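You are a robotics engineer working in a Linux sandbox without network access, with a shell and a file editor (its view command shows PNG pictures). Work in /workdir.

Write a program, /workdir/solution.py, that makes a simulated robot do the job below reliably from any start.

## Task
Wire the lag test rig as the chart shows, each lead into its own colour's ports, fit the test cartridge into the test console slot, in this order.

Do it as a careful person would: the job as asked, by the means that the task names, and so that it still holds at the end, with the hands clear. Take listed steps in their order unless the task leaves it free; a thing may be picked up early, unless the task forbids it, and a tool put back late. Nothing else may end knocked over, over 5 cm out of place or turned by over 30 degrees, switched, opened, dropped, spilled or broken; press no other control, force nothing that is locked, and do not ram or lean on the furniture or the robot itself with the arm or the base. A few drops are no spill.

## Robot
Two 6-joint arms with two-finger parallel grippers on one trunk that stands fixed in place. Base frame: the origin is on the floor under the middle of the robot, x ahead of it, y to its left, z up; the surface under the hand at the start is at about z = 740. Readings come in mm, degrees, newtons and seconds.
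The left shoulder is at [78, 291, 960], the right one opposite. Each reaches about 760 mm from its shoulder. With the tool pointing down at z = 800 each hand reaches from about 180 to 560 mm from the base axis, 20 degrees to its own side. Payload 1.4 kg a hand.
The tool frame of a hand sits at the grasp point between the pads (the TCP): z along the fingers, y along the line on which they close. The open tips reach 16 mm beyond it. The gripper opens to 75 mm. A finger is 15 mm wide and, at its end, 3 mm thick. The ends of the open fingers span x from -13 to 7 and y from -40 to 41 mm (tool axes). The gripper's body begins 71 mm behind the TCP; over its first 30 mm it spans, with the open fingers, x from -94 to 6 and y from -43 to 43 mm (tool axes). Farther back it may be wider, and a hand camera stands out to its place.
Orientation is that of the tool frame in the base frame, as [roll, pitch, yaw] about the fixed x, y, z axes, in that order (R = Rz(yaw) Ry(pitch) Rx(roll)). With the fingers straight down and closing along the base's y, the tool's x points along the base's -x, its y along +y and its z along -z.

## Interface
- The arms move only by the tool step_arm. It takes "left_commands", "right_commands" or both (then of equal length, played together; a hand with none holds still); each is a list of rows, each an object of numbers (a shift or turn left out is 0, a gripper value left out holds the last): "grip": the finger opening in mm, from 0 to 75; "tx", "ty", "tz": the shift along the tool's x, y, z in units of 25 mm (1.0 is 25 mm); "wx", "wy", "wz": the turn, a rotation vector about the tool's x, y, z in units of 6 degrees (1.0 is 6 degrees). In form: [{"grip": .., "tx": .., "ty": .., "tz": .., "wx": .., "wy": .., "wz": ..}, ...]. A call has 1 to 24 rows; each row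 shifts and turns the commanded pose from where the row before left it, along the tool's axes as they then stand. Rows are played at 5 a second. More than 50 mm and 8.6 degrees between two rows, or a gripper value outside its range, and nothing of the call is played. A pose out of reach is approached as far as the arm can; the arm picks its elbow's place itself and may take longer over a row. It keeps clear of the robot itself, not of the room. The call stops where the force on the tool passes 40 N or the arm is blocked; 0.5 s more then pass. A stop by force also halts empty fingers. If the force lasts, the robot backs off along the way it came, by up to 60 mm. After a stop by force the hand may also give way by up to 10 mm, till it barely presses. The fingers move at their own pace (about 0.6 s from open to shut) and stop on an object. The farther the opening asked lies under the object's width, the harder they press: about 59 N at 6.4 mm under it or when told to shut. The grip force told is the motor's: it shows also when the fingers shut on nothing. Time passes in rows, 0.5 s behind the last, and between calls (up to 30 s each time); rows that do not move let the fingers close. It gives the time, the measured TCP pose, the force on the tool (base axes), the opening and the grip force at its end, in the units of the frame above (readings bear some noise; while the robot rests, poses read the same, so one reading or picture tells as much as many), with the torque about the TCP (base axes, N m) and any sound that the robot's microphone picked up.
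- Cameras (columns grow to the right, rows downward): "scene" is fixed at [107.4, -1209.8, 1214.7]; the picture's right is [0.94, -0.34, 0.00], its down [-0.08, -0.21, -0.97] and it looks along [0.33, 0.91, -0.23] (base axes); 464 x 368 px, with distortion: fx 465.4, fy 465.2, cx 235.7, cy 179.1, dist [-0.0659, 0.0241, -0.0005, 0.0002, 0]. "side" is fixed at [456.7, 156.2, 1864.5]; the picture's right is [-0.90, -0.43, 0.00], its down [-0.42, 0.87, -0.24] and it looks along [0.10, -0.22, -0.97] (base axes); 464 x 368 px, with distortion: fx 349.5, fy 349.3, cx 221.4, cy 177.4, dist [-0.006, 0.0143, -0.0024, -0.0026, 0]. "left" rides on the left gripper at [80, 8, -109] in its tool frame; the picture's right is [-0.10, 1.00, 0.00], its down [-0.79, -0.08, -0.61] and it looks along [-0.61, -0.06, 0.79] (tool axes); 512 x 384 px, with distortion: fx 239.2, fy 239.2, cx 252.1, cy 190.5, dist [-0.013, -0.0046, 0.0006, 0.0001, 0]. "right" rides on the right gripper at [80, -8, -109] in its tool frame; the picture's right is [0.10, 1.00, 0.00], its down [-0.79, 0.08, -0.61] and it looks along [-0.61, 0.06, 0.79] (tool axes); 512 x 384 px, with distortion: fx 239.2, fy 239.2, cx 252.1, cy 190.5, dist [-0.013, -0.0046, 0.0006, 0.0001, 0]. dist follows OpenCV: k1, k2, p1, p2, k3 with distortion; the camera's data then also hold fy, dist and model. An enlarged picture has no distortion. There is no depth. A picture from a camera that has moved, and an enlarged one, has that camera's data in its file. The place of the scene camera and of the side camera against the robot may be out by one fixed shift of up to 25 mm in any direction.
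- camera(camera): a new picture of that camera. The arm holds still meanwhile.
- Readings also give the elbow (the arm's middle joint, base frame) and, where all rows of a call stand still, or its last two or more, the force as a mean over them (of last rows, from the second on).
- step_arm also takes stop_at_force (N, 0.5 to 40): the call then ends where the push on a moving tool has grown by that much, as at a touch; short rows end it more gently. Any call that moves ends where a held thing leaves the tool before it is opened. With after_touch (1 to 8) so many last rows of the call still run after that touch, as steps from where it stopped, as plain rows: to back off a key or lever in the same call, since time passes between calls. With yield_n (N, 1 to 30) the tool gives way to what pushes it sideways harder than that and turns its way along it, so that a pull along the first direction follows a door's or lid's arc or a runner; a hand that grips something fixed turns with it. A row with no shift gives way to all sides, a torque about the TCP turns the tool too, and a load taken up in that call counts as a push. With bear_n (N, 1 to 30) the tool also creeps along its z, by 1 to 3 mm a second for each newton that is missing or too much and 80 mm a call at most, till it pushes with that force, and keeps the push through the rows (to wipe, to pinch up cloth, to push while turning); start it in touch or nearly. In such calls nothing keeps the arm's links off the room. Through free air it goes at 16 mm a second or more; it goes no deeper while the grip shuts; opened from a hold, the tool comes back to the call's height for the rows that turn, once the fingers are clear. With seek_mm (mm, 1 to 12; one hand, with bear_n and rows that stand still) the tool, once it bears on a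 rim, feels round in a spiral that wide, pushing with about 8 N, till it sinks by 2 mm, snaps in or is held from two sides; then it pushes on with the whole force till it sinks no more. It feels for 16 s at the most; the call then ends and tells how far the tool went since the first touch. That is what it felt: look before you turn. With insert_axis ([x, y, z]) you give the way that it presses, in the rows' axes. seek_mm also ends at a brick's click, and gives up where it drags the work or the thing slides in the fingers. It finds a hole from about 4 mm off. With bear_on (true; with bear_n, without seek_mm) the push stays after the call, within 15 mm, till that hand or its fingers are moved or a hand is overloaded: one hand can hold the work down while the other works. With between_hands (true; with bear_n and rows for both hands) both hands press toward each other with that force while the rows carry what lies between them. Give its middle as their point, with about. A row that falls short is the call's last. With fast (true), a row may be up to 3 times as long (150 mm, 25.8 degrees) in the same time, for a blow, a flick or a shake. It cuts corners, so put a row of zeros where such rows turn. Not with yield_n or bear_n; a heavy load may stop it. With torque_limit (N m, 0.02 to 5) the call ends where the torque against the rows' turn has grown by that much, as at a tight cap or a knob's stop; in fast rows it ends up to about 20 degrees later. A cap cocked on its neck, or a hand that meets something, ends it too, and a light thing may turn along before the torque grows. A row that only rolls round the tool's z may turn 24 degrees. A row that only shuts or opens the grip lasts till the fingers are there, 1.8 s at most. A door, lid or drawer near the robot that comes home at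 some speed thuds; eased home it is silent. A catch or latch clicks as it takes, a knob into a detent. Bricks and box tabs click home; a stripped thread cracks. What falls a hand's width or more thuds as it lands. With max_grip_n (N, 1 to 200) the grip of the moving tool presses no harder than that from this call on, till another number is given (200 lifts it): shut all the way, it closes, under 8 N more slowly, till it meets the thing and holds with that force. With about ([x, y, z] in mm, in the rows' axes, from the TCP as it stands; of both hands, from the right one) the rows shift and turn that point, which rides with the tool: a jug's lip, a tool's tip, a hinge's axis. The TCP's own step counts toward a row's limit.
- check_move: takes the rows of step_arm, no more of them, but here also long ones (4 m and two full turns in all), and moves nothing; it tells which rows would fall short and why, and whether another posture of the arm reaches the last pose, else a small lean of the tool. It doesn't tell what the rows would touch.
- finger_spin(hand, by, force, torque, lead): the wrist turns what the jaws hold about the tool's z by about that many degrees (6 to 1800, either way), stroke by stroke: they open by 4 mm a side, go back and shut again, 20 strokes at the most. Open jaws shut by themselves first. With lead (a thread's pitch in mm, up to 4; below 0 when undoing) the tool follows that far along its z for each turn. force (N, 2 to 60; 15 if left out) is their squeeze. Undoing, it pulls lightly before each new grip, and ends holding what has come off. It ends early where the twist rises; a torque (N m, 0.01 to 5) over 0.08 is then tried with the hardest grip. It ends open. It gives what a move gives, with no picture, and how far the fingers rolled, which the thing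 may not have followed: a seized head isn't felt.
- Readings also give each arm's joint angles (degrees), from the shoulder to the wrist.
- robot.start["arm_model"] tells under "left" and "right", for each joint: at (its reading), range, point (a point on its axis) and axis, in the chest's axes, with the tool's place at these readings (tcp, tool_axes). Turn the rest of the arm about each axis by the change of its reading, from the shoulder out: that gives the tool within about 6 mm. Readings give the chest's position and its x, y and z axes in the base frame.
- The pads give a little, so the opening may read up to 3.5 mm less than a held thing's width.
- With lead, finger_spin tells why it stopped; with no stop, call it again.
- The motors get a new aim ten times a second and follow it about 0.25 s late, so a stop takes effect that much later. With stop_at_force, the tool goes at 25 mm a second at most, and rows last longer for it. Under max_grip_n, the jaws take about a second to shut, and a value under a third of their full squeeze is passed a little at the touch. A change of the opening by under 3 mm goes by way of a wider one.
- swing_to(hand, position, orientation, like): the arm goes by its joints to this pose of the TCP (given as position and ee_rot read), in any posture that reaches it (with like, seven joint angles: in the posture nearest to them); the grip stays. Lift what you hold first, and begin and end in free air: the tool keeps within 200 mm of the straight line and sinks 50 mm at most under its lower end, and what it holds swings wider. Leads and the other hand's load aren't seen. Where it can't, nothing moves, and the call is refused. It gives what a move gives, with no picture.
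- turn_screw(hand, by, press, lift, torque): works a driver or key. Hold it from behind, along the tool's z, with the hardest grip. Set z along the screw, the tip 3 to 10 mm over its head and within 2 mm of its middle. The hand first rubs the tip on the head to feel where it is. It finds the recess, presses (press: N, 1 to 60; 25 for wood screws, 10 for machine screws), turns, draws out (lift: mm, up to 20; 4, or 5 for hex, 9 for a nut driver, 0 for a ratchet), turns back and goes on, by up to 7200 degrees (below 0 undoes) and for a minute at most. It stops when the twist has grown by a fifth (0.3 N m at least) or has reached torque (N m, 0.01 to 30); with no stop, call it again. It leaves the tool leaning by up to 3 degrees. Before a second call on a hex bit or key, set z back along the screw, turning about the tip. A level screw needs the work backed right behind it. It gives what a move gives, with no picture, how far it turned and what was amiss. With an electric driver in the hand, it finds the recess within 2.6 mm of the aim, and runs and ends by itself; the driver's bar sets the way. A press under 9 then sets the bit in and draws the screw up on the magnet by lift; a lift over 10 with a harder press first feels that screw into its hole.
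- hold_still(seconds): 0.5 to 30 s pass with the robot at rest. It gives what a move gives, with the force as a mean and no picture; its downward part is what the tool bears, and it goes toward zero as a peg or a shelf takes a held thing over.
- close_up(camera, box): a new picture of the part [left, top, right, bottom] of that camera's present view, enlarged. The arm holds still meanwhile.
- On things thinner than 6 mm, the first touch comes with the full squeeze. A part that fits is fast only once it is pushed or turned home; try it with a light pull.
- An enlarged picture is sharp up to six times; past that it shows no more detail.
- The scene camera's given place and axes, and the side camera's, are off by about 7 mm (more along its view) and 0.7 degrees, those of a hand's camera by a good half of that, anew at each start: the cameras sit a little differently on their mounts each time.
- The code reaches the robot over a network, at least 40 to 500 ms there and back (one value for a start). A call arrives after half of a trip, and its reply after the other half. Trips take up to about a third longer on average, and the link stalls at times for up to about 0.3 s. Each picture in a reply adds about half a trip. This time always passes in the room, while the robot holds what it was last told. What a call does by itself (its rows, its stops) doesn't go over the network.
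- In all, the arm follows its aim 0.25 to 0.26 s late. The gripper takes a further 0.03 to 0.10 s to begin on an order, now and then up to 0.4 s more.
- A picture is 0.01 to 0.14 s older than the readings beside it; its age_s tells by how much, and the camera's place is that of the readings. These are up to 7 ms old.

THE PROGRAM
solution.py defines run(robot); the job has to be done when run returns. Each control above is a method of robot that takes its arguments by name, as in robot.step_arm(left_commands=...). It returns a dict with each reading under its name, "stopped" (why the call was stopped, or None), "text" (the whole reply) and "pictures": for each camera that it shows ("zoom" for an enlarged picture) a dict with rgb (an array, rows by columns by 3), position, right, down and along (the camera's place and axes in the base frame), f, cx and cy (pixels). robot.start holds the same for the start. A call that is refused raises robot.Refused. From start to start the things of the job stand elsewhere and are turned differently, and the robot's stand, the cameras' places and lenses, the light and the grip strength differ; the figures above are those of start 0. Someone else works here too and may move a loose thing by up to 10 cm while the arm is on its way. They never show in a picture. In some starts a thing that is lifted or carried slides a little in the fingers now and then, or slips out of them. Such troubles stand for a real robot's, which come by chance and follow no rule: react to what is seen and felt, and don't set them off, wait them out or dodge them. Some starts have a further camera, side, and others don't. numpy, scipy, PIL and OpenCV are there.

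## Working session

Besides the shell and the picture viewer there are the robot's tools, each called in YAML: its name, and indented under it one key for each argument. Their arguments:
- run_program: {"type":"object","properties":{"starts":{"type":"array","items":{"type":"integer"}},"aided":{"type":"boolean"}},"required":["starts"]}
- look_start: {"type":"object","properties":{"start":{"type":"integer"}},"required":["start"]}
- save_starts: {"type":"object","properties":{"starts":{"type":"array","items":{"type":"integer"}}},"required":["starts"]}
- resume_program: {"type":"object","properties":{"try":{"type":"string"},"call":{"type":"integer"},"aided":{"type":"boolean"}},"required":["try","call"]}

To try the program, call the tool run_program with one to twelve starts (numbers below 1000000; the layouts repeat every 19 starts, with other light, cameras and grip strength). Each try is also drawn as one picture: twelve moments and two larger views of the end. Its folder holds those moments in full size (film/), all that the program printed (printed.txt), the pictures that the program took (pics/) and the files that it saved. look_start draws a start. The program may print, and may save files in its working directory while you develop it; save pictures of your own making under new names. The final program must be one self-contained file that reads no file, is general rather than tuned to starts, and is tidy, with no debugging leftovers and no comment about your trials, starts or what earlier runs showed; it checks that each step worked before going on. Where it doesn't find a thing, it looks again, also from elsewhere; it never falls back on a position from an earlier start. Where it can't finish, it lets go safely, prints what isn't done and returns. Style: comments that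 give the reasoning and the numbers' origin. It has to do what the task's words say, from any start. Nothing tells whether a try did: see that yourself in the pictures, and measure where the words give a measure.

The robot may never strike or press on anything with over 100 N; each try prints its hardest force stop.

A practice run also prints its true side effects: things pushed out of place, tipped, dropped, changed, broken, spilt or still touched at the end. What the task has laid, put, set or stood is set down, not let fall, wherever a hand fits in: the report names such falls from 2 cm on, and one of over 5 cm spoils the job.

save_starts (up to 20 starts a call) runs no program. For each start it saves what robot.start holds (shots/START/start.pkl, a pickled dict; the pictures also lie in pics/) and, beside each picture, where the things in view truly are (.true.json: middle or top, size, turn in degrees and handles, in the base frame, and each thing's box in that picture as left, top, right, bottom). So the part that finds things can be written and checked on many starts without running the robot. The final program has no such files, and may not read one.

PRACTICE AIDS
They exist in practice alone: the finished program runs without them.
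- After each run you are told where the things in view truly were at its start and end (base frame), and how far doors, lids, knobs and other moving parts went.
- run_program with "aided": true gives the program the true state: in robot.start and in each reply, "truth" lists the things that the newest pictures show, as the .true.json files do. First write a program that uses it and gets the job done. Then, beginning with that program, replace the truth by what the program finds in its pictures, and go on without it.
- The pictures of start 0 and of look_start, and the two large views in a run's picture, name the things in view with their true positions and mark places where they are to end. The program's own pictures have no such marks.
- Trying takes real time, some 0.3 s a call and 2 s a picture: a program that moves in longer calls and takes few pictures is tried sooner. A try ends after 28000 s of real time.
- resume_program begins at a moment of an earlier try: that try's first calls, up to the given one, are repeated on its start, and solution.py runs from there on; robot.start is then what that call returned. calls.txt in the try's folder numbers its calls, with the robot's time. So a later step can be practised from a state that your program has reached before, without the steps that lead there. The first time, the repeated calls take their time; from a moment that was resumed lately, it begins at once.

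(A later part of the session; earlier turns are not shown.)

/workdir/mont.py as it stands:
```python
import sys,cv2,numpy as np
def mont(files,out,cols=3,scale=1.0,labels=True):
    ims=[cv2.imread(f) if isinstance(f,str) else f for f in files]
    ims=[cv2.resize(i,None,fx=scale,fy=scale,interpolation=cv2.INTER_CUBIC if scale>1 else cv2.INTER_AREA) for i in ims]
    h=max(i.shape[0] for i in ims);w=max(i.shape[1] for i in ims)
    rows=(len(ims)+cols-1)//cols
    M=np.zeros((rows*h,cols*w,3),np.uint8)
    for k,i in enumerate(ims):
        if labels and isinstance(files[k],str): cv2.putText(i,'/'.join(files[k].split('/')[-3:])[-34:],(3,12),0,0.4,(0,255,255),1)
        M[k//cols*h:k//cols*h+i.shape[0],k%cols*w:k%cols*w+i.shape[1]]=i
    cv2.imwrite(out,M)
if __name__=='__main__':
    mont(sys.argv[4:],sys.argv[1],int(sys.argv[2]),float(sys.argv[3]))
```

```bash
cd /workdir; cat runs/003*/printed.txt; python3 mont.py tmp/a.png 2 1.6 runs/003*/pics/00[34]*.png
```

```text
/workdir/runs/003_start0 True 2
['yellow lead', 'yellow plug', 'yellow plug', 'white lead', 'white plug', 'white plug', 'green lead', 'green plug', 'green plug', 'blue lead', 'blue plug', 'blue plug', 'red lead', 'red plug', 'red plug', 'black lead']
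['yellow lead', 'yellow plug', 'yellow plug', 'white lead', 'white plug', 'white plug', 'green lead', 'green plug', 'green plug', 'blue lead', 'blue plug', 'blue plug', 'red lead', 'red plug', 'red plug', 'black lead']
z+1 1.6 [287.4, 169.2, 1006.8] [-179.3, -0.1, 179.5] [1.4, -0.8, 1.8] [25.4, 6.4, 0.0, 91.7, 81.7, 89.4, 24.9] None
z+1 2.6 [287.6, 169.5, 1006.2] [-179.3, -0.1, 179.5] [2.1, -0.6, 3.3] [25.4, 6.4, 0.0, 91.8, 81.5, 89.4, 24.9] None
z+1 3.6 [287.4, 169.3, 1003.5] [-179.4, -0.2, 179.5] [3.4, -0.7, 2.6] [25.4, 6.4, 0.0, 92.4, 81.0, 89.4, 24.9] None
z+1 4.5 [286.9, 169.6, 1000.7] [-179.4, -0.3, 179.5] [3.3, -1.5, 2.6] [25.4, 6.4, 0.0, 93.1, 80.5, 89.4, 24.9] None
z+1 5.5 [286.7, 169.3, 998.5] [-179.4, -0.4, 179.5] [3.2, -0.9, 3.3] [25.5, 6.4, 0.0, 93.6, 80.0, 89.3, 24.9] None
z+1 6.5 [287.3, 168.8, 997.4] [-179.4, -0.2, 179.4] [3.0, -1.6, 3.1] [25.5, 6.4, 0.0, 93.9, 79.6, 89.3, 24.9] None
z+1 7.4 [287.4, 168.8, 995.5] [-179.4, -0.2, 179.4] [2.5, -0.3, 2.9] [25.5, 6.4, 0.0, 94.3, 79.2, 89.3, 25.0] None
z+1 8.4 [286.8, 169.5, 992.9] [-179.5, -0.5, 179.5] [3.4, -1.6, 2.9] [25.5, 6.4, 0.0, 95.0, 78.8, 89.4, 24.9] None
z-1 9.3 [286.8, 169.2, 992.9] [-179.5, -0.4, 179.4] [1.1, 0.6, 1.3] [25.5, 6.4, 0.0, 95.0, 78.7, 89.3, 25.0] None
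z-1 10.3 [286.9, 169.5, 992.9] [-179.5, -0.4, 179.5] [0.8, 0.4, -0.2] [25.5, 6.4, 0.0, 95.0, 78.8, 89.4, 24.9] None
z-1 11.3 [286.8, 169.7, 993.1] [-179.5, -0.5, 179.5] [-2.2, 0.5, -2.7] [25.4, 6.4, 0.0, 94.9, 78.9, 89.4, 24.9] None
z-1 12.3 [285.8, 170.0, 993.5] [-179.6, -0.7, 179.5] [-1.7, 1.3, -3.8] [25.4, 6.4, 0.0, 94.9, 79.1, 89.4, 24.9] None
z-1 13.2 [286.9, 169.8, 996.2] [-179.5, -0.4, 179.5] [-2.0, 1.8, -3.9] [25.4, 6.4, 0.0, 94.2, 79.6, 89.4, 24.9] None
z-1 14.2 [287.0, 169.2, 999.1] [-179.4, -0.3, 179.5] [-3.0, 2.3, -3.5] [25.5, 6.4, 0.0, 93.5, 80.1, 89.4, 24.9] None
z-1 15.2 [286.5, 169.9, 999.7] [-179.5, -0.4, 179.5] [-3.2, 0.8, -3.8] [25.4, 6.4, 0.0, 93.4, 80.4, 89.4, 24.9] None
z-1 16.1 [285.9, 170.4, 1000.7] [-179.6, -0.6, 179.5] [-3.1, 0.7, -3.9] [25.4, 6.4, 0.0, 93.2, 80.7, 89.4, 24.9] None
y+1 17.1 [285.5, 171.1, 1001.2] [-179.6, -0.7, 179.6] [-2.9, 1.6, -4.1] [25.3, 6.4, 0.0, 93.2, 81.0, 89.4, 24.9] None
y+1 18.1 [285.7, 171.4, 1001.2] [-179.6, -0.7, 179.7] [-2.1, -1.8, -2.1] [25.2, 6.4, 0.0, 93.1, 80.9, 89.4, 24.9] None
y+1 19.0 [286.1, 172.4, 1001.2] [-179.6, -0.7, 179.7] [-0.4, -0.8, -1.8] [25.0, 6.4, 0.0, 93.1, 80.9, 89.4, 24.7] None
y+1 20.0 [287.0, 173.6, 1001.3] [-179.6, -0.7, 179.7] [1.6, -2.9, 0.0] [24.7, 6.4, 0.0, 93.1, 80.9, 89.4, 24.4] None
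y+1 21.0 [287.9, 175.9, 1001.3] [-179.6, -0.7, 179.8] [0.6, -2.3, -1.4] [24.2, 6.4, 0.0, 93.1, 80.9, 89.4, 24.0] None
y+1 21.9 [289.0, 177.7, 1001.2] [-179.6, -0.6, 179.8] [2.9, -2.7, 0.0] [23.8, 6.4, 0.0, 93.1, 80.9, 89.4, 23.6] None
y+1 22.9 [289.8, 180.0, 1001.4] [-179.6, -0.6, 179.8] [2.8, -2.7, 0.5] [23.3, 6.4, 0.0, 93.1, 80.9, 89.4, 23.1] None
y+1 23.9 [290.1, 181.5, 1002.4] [-179.5, -0.4, 179.7] [2.9, -3.7, 1.3] [23.1, 6.1, 0.0, 93.1, 80.9, 89.4, 22.8] None
y-1 24.9 [289.9, 181.5, 1002.4] [-179.5, -0.4, 179.7] [1.3, -1.1, -1.2] [23.1, 6.1, 0.0, 93.1, 81.0, 89.4, 22.8] None
y-1 25.8 [289.6, 180.4, 1002.4] [-179.5, -0.4, 179.5] [2.1, -0.8, -0.8] [23.3, 6.1, 0.0, 93.1, 80.9, 89.4, 22.8] None
y-1 26.8 [289.2, 180.0, 1002.5] [-179.5, -0.5, 179.4] [1.0, 0.2, -1.2] [23.4, 6.1, 0.0, 93.1, 81.0, 89.4, 22.9] None
y-1 27.8 [289.4, 179.9, 1002.4] [-179.5, -0.4, 179.4] [3.2, 1.2, -1.2] [23.5, 6.1, 0.0, 93.1, 81.0, 89.4, 22.9] None
y-1 28.7 [288.3, 177.5, 1002.7] [-179.5, -0.4, 179.2] [0.6, 1.4, -1.9] [23.9, 6.1, 0.0, 93.1, 81.0, 89.4, 23.2] None
y-1 29.7 [287.4, 175.5, 1002.7] [-179.5, -0.4, 179.2] [-0.2, 1.9, -1.9] [24.4, 6.1, 0.0, 93.1, 81.0, 89.4, 23.6] None
y-1 30.6 [286.8, 174.4, 1002.7] [-179.5, -0.4, 179.3] [-2.3, 3.0, -2.7] [24.6, 6.1, 0.0, 93.1, 81.0, 89.4, 23.9] None
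y-1 31.6 [287.5, 173.6, 1004.1] [-179.4, -0.2, 179.3] [-3.8, 3.8, -4.0] [24.8, 6.1, 0.0, 92.7, 81.1, 89.4, 24.1] None
z100 33.1 [285.4, 172.4, 914.9] [-179.6, -0.7, 179.3] [1.3, 0.9, 2.1] [25.1, 8.1, 0.0, 111.0, 61.3, 89.4, 24.3] None
still 34.7 [290.2, 170.1, 913.1] [-179.1, 0.5, 179.3] [1.7, 0.3, 2.6] [25.1, 8.1, 0.0, 111.2, 59.9, 89.4, 24.3] None
hold 37.5 [290.0, 170.1, 912.9] [-179.1, 0.4, 179.2] [0.7, 0.5, 2.8] [25.1, 8.1, 0.0, 111.2, 59.9, 89.4, 24.3] None
x-100 39.0 [388.3, 160.5, 907.1] [-178.9, 1.4, -179.9] [-6.8, 1.0, -2.6] [20.3, 27.6, 0.0, 86.6, 64.1, 89.4, 20.3] None
still 40.6 [385.0, 162.3, 907.9] [-179.2, 0.6, 179.8] [-7.8, 1.3, -1.3] [20.3, 27.6, 0.0, 86.5, 65.1, 89.4, 20.1] None
x+100 42.2 [287.9, 170.0, 906.8] [-179.9, -1.5, 178.8] [4.7, -0.1, 1.9] [25.3, 10.1, 0.0, 110.8, 60.5, 89.3, 24.2] None
z-100 43.7 [293.8, 168.1, 998.4] [-179.2, 0.1, 179.3] [0.3, 0.2, -1.8] [25.1, 7.5, 0.0, 92.4, 79.7, 89.4, 24.4] None
swing 45.1 [432.5, 149.0, 848.2] [179.9, 25.6, 179.9] [2.5, -2.5, 2.3] [24.0, 22.3, 0.0, 109.6, 24.4, 100.1, 21.7] None
t: 45.1
left_position: [432.5, 149.0, 848.2]
left_ee_rot: [179.9, 25.6, 179.9]
left_wrist_force: [2.5, -2.5, 2.3]
left_wrist_torque: [-0.08, 0.13, 0.04]
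left_finger_gap: 74.9
left_grip_force: 0.1
left_joint angles: [24.0, 22.3, 0.0, 109.6, 24.4, 100.1, 21.7]
left_elbow: [169.9, 251.1, 1204.0]
right_position: [306.2, -301.6, 1002.1]
right_ee_rot: [-179.7, 0.1, -179.3]
right_wrist_force: [0.0, 0.1, 0.2]
right_wrist_torque: [0.01, 0.01, -0.02]
right_finger_gap: 74.9
right_grip_force: 0.0
right_joint angles: [0.0, 4.0, 0.0, 95.4, 80.5, 90.3, -0.8]
right_elbow: [97.9, -300.0, 1222.9]
chest position: [0.1, -0.1, 960.1]
chest axes: [[1.0, 0.0, 0.0], [0.0, 1.0, 0.0], [0.0, 0.0, 1.0]]
every row is in reach
32.24620509147644[ WARN:0@0.011] global loadsave.cpp:275 findDecoder imread_('runs/003*/pics/00[34]*.png'): can't open/read file: check file path/integrity
Traceback (most recent call last):
  File "/workdir/mont.py", line 13, in <module>
    mont(sys.argv[4:],sys.argv[1],int(sys.argv[2]),float(sys.argv[3]))
    ~~~~^^^^^^^^^^^^^^^^^^^^^^^^^^^^^^^^^^^^^^^^^^^^^^^^^^^^^^^^^^^^^^
  File "/workdir/mont.py", line 4, in mont
    ims=[cv2.resize(i,None,fx=scale,fy=scale,interpolation=cv2.INTER_CUBIC if scale>1 else cv2.INTER_AREA) for i in ims]
         ~~~~~~~~~~^^^^^^^^^^^^^^^^^^^^^^^^^^^^^^^^^^^^^^^^^^^^^^^^^^^^^^^^^^^^^^^^^^^^^^^^^^^^^^^^^^^^^^^
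cv2.error: OpenCV(4.12.0) /io/opencv/modules/imgproc/src/resize.cpp:4208: error: (-215:Assertion failed) !ssize.empty() in function 'resize'
```

View /workdir/tmp/a.png

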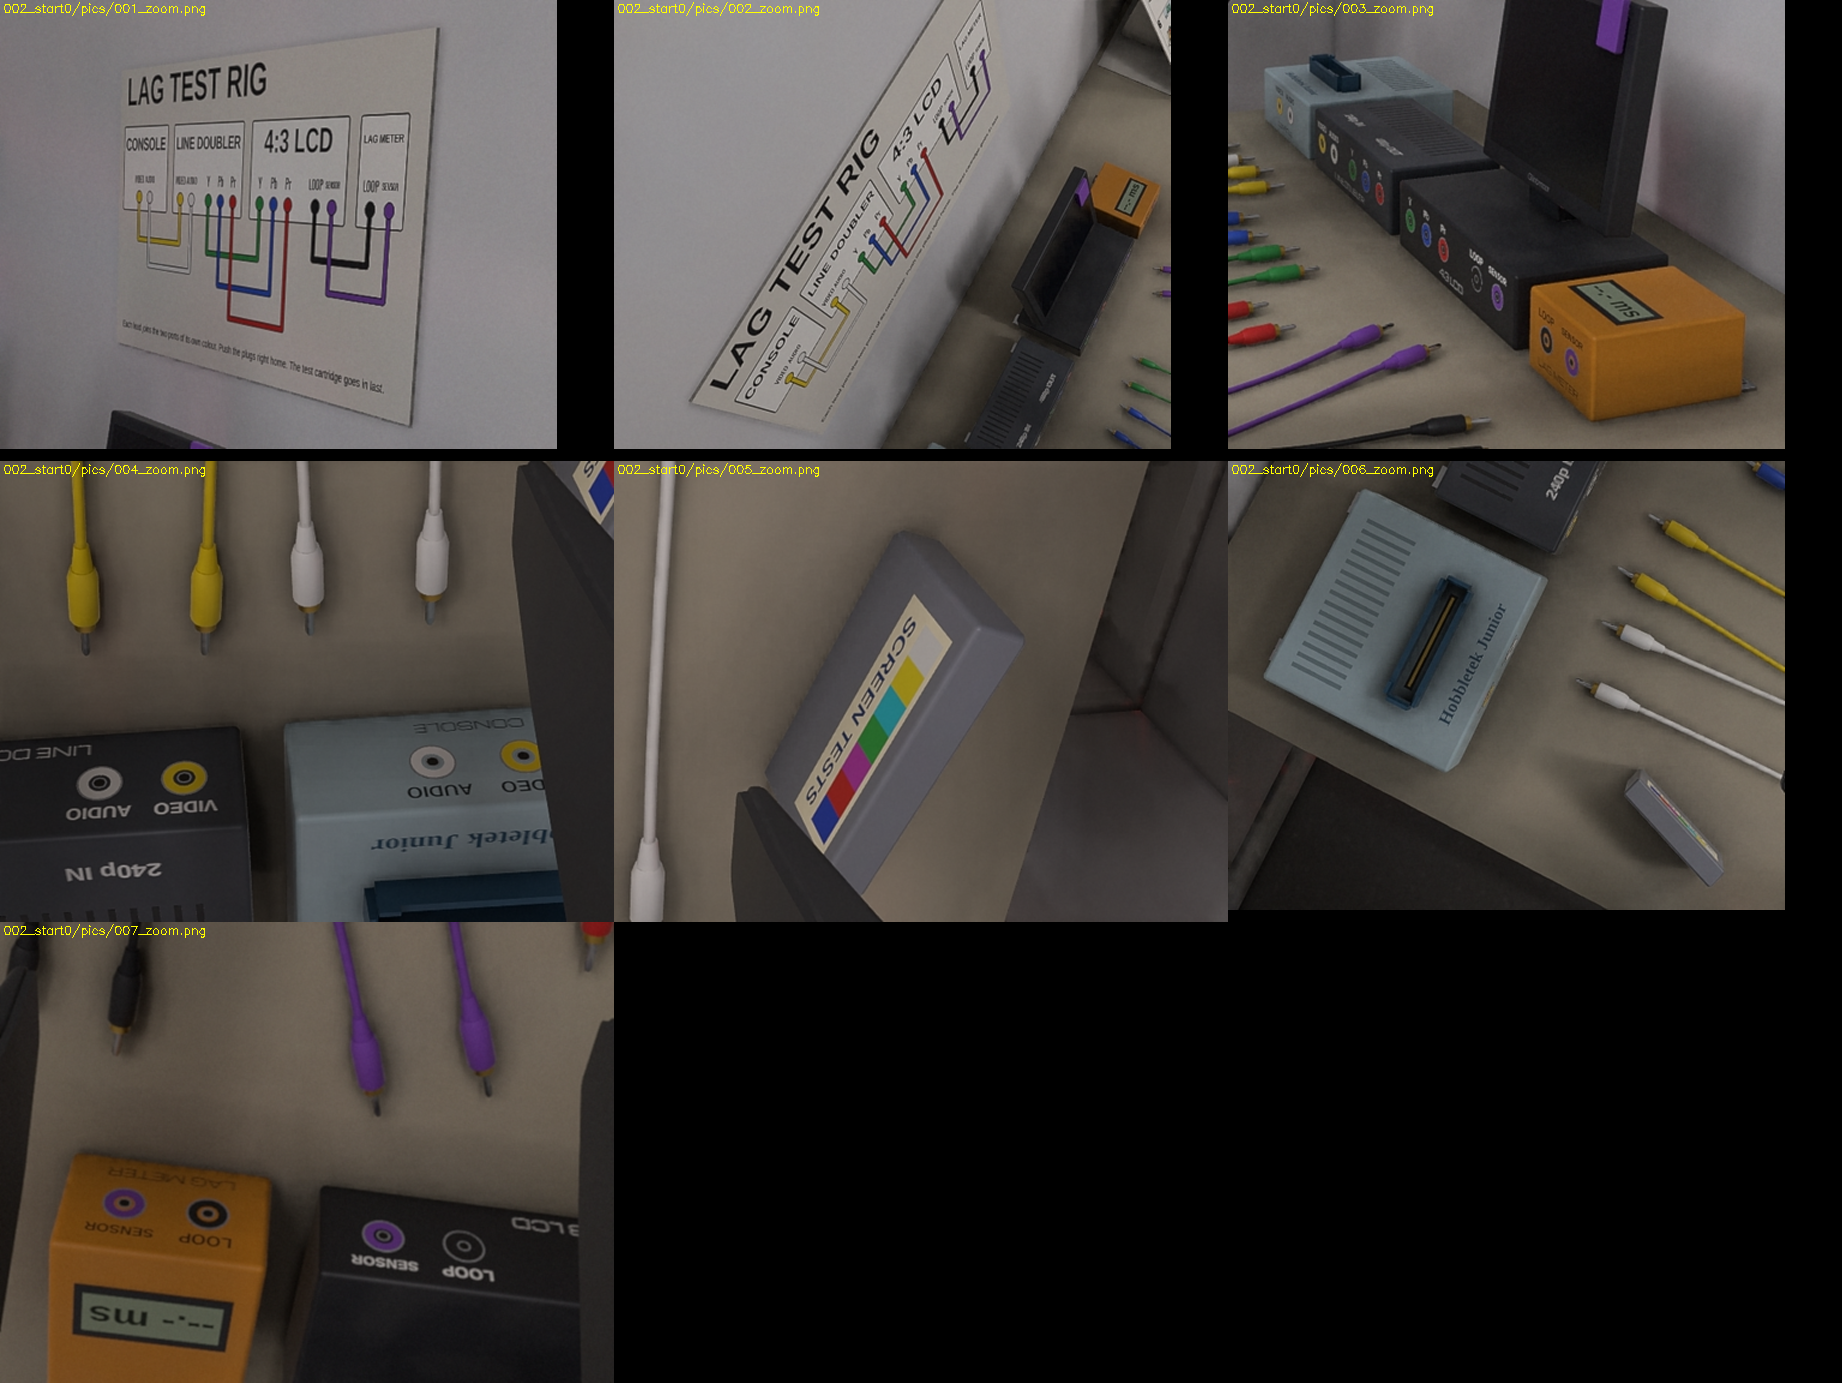

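```bash
cd /workdir; ls runs/003*/pics/; python3 mont.py tmp/a.png 2 1.6 runs/003*/pics/04[45]*.png
```

```text
000_left.json
000_left.png
000_right.json
000_right.png
000_scene.json
000_scene.png
000_side.json
000_side.png
001_zoom.json
001_zoom.png
002_zoom.json
002_zoom.png
051_left.json
051_left.png
052_scene.json
052_scene.png[ WARN:0@0.009] global loadsave.cpp:275 findDecoder imread_('runs/003*/pics/04[45]*.png'): can't open/read file: check file path/integrity
Traceback (most recent call last):
  File "/workdir/mont.py", line 13, in <module>
    mont(sys.argv[4:],sys.argv[1],int(sys.argv[2]),float(sys.argv[3]))
    ~~~~^^^^^^^^^^^^^^^^^^^^^^^^^^^^^^^^^^^^^^^^^^^^^^^^^^^^^^^^^^^^^^
  File "/workdir/mont.py", line 4, in mont
    ims=[cv2.resize(i,None,fx=scale,fy=scale,interpolation=cv2.INTER_CUBIC if scale>1 else cv2.INTER_AREA) for i in ims]
         ~~~~~~~~~~^^^^^^^^^^^^^^^^^^^^^^^^^^^^^^^^^^^^^^^^^^^^^^^^^^^^^^^^^^^^^^^^^^^^^^^^^^^^^^^^^^^^^^^
cv2.error: OpenCV(4.12.0) /io/opencv/modules/imgproc/src/resize.cpp:4208: error: (-215:Assertion failed) !ssize.empty() in function 'resize'
```

View /workdir/tmp/a.png

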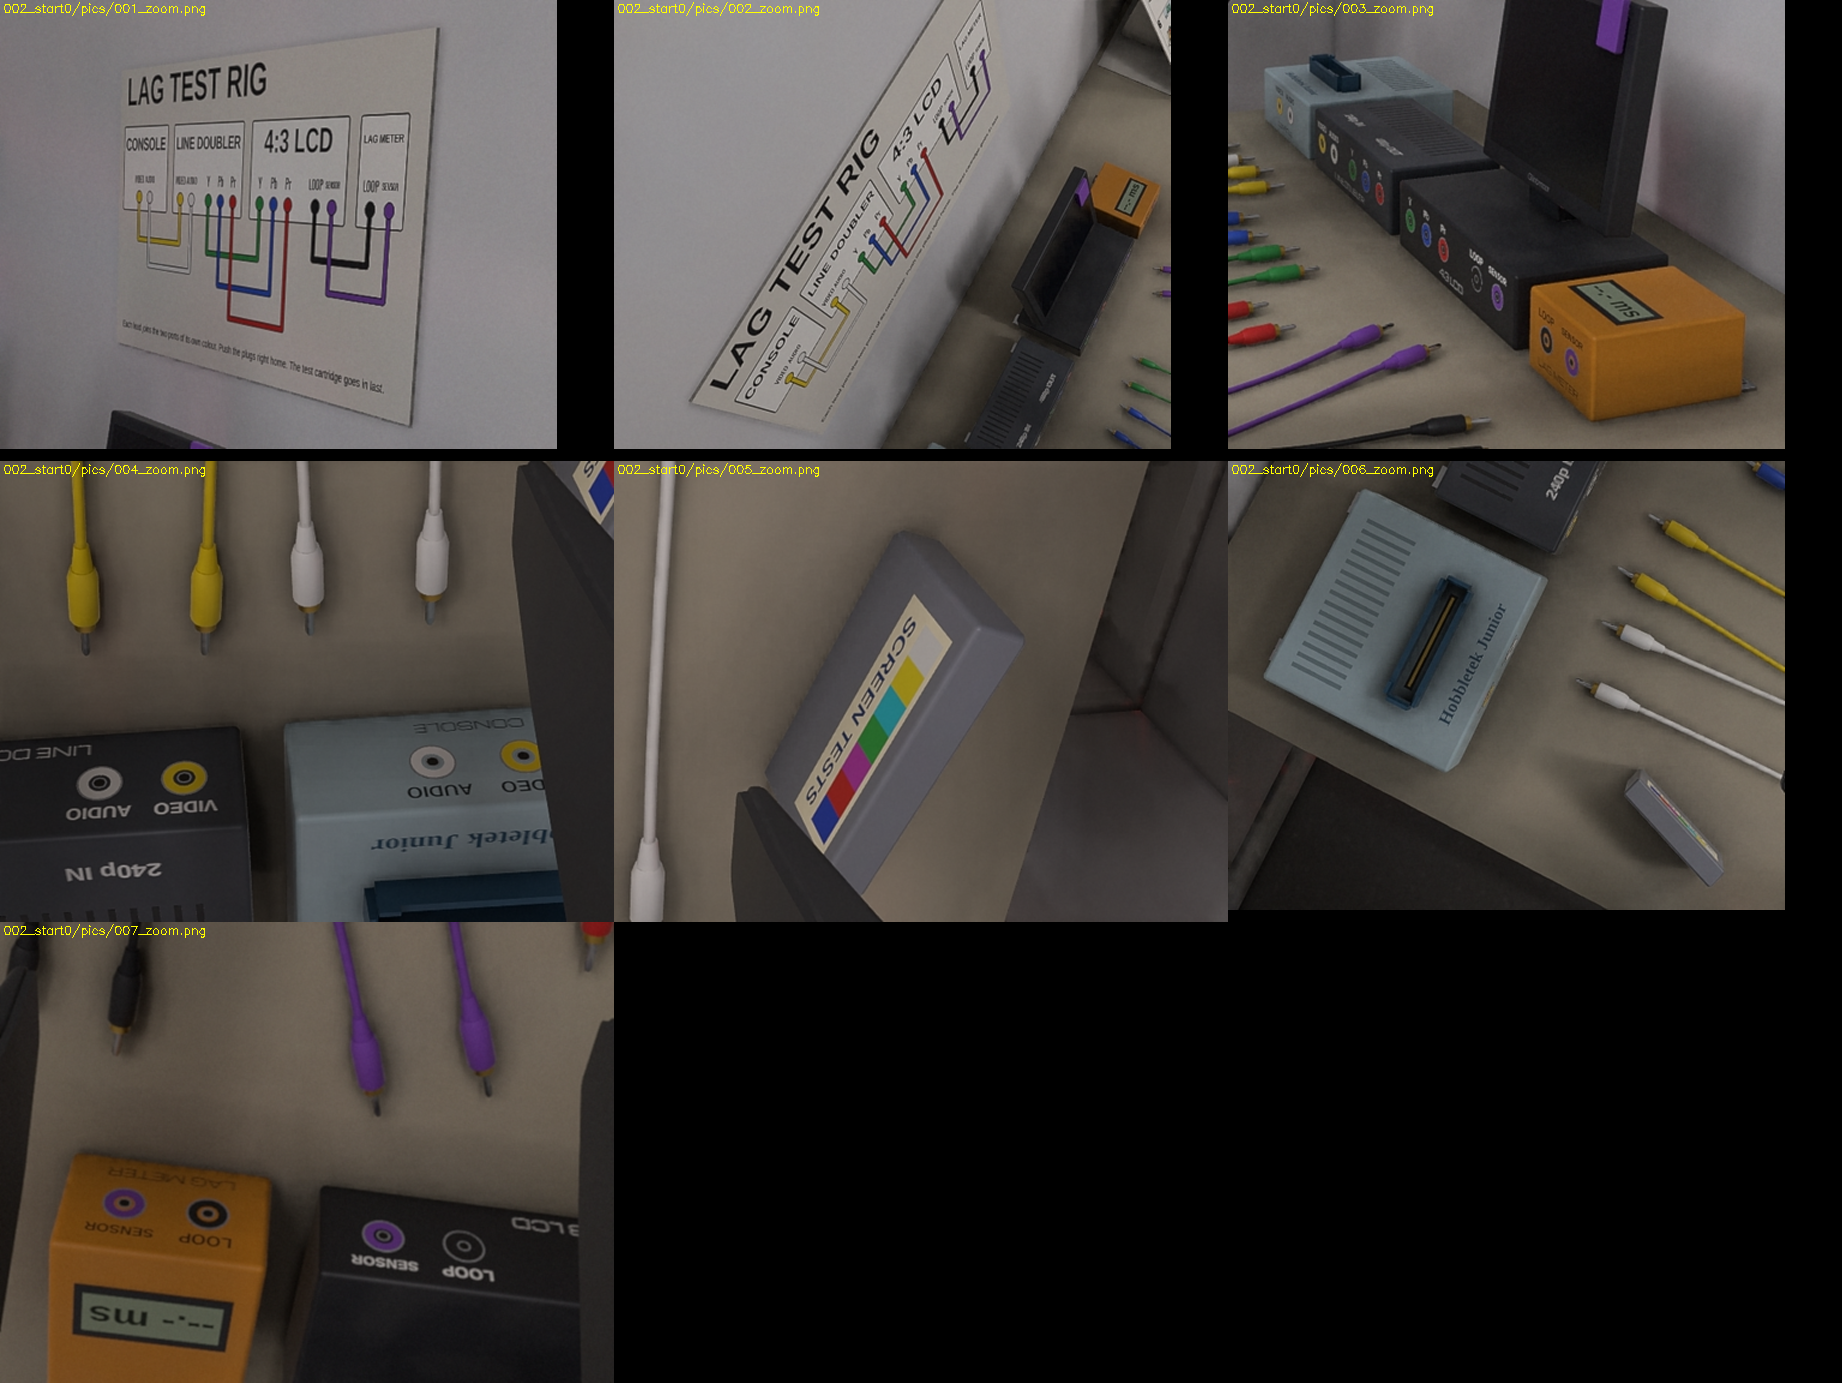

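```bash
cd /workdir; sed -i "s/^if __name__=='__main__':/if __name__=='__main__':\n    import os\n    if os.path.exists(sys.argv[1]): os.remove(sys.argv[1])/" mont.py; python3 mont.py tmp/a.png 2 1.6 runs/003*/pics/05[12]*.png
```

```text
(no output)
```

View /workdir/tmp/a.png

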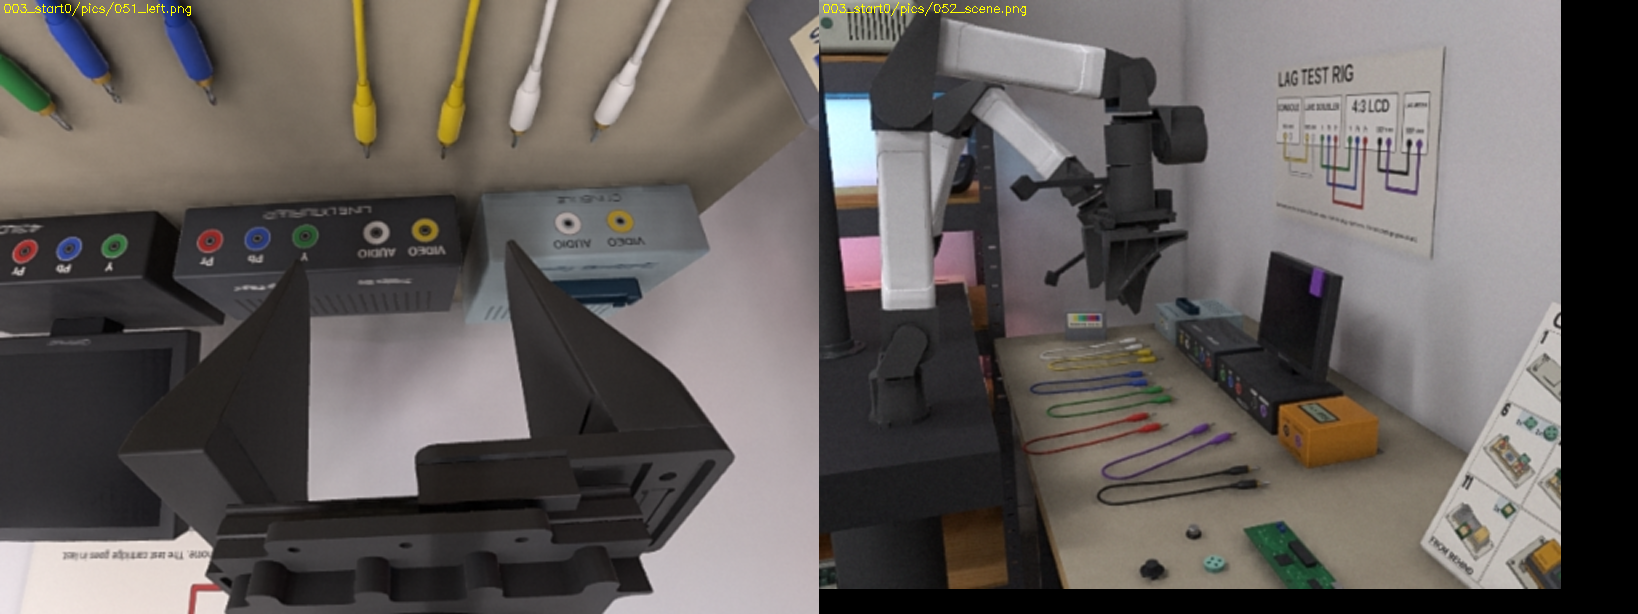

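```bash
cd /workdir; mkdir -p dev; cat > dev/lib0.py <<'E'
import numpy as np, time, pickle
from scipy.spatial.transform import Rotation as Ro
np.set_printoptions(precision=2,suppress=True,linewidth=200)
def rpy(a): return Ro.from_euler('xyz',a,degrees=True).as_matrix()
def to_rpy(R): return Ro.from_matrix(R).as_euler('xyz',degrees=True)
def rv(v): return Ro.from_rotvec(v,degrees=True).as_matrix()
def to_rv(R): return Ro.from_matrix(R).as_rotvec(degrees=True)
DOWN=np.diag([-1.,1,-1])
def tool(pitch,yaw=0,roll=0): return rv([0,0,yaw])@rv([roll,0,0])@rv([0,-pitch,0])@DOWN
class Rec:
    def __init__(s,robot):
        s.r=robot; s.start=robot.start; s.Refused=robot.Refused; s.f=open('log.pkl','wb'); s.last=robot.start; s.tag=None
        pickle.dump(('start',{},robot.start,None),s.f)
    def __getattr__(s,n):
        def f(**k):
            r=getattr(s.r,n)(**k)
            if 'left_position' in r: s.last=r
            pickle.dump((n,k,r,s.tag),s.f); s.f.flush()
            return r
        return f
class Arm:
    def __init__(s,robot,side):
        s.robot=robot; s.side=side; s.p,s.R=s.read()
    def get(s,k): return np.array(s.robot.last[s.side+'_'+k])
    def read(s): return s.get('position'),rpy(s.get('ee_rot'))
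    def rows(s,p,R,step=25,turn=6,n=1):
        dw=to_rv(s.R.T@R); dp=np.array(p,float)-s.p
        n=int(max(n,np.ceil(np.linalg.norm(dp)/step),np.ceil(np.linalg.norm(dw)/turn)))
        rows=[]
        for i in range(n):
            t=s.R.T@dp/n/25; w=dw/n/6
            rows.append(dict(zip(('tx','ty','tz','wx','wy','wz'),map(float,(*t,*w)))))
            s.R=s.R@rv(dw/n)
        s.p=np.array(p,float)
        return rows
    def play(s,rows,**k):
        for i in range(0,len(rows),24):
            r=s.robot.step_arm(**{s.side+'_commands':rows[i:i+24]},**k)
            if r['stopped']: print('STOPPED',r['stopped']); break
        return r
    def go(s,p=None,R=None,step=25,turn=6,still=0,grip=None,**k):
        rows=s.rows(s.p if p is None else p,s.R if R is None else R,step,turn)+[{'tx':0}]*still
        if grip is not None: rows[0]['grip']=grip
        return s.play(rows,**k)
    def show(s,tag=''):
        p,R=s.read(); print(tag,s.robot.last['t'],'p',p,'e',p-s.p,'r',to_rv(R@s.R.T),'F',s.get('wrist_force'),'gap',s.get('finger_gap'),s.get('grip_force'))
def load(f):
    o=[]
    with open(f,'rb') as h:
        while True:
            try:o.append(pickle.load(h))
            except EOFError: return o
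E
cat > solution.py <<'E'
import sys; sys.path.insert(0,'/workdir/dev')
from lib0 import *
def run(robot):
    robot=Rec(robot); t0=time.time()
    rng=np.random.default_rng(1)
    for side,ys in (('left',np.linspace(240,-60,22)),('right',np.linspace(-300,60,22))):
        a=Arm(robot,side); p0,R0=a.p.copy(),a.R.copy()
        a.go([400,ys[0],950],tool(20),grip=0)
        for y in ys:
            hi=y>120
            p=[rng.uniform(400,490),y,rng.uniform(870,930) if hi else rng.uniform(790,880)]
            a.go(p,tool(rng.uniform(12,36),rng.uniform(-25,25),rng.uniform(-10,10)),still=3)
            a.show(side)
            robot.tag=(a.p.copy(),a.R.copy())
            r=robot.camera(camera=side)
        a.go([400,y,950],tool(10)); a.go(p0,R0)
    print(r.keys(),time.time()-t0)
E
```

```text
(no output)
```

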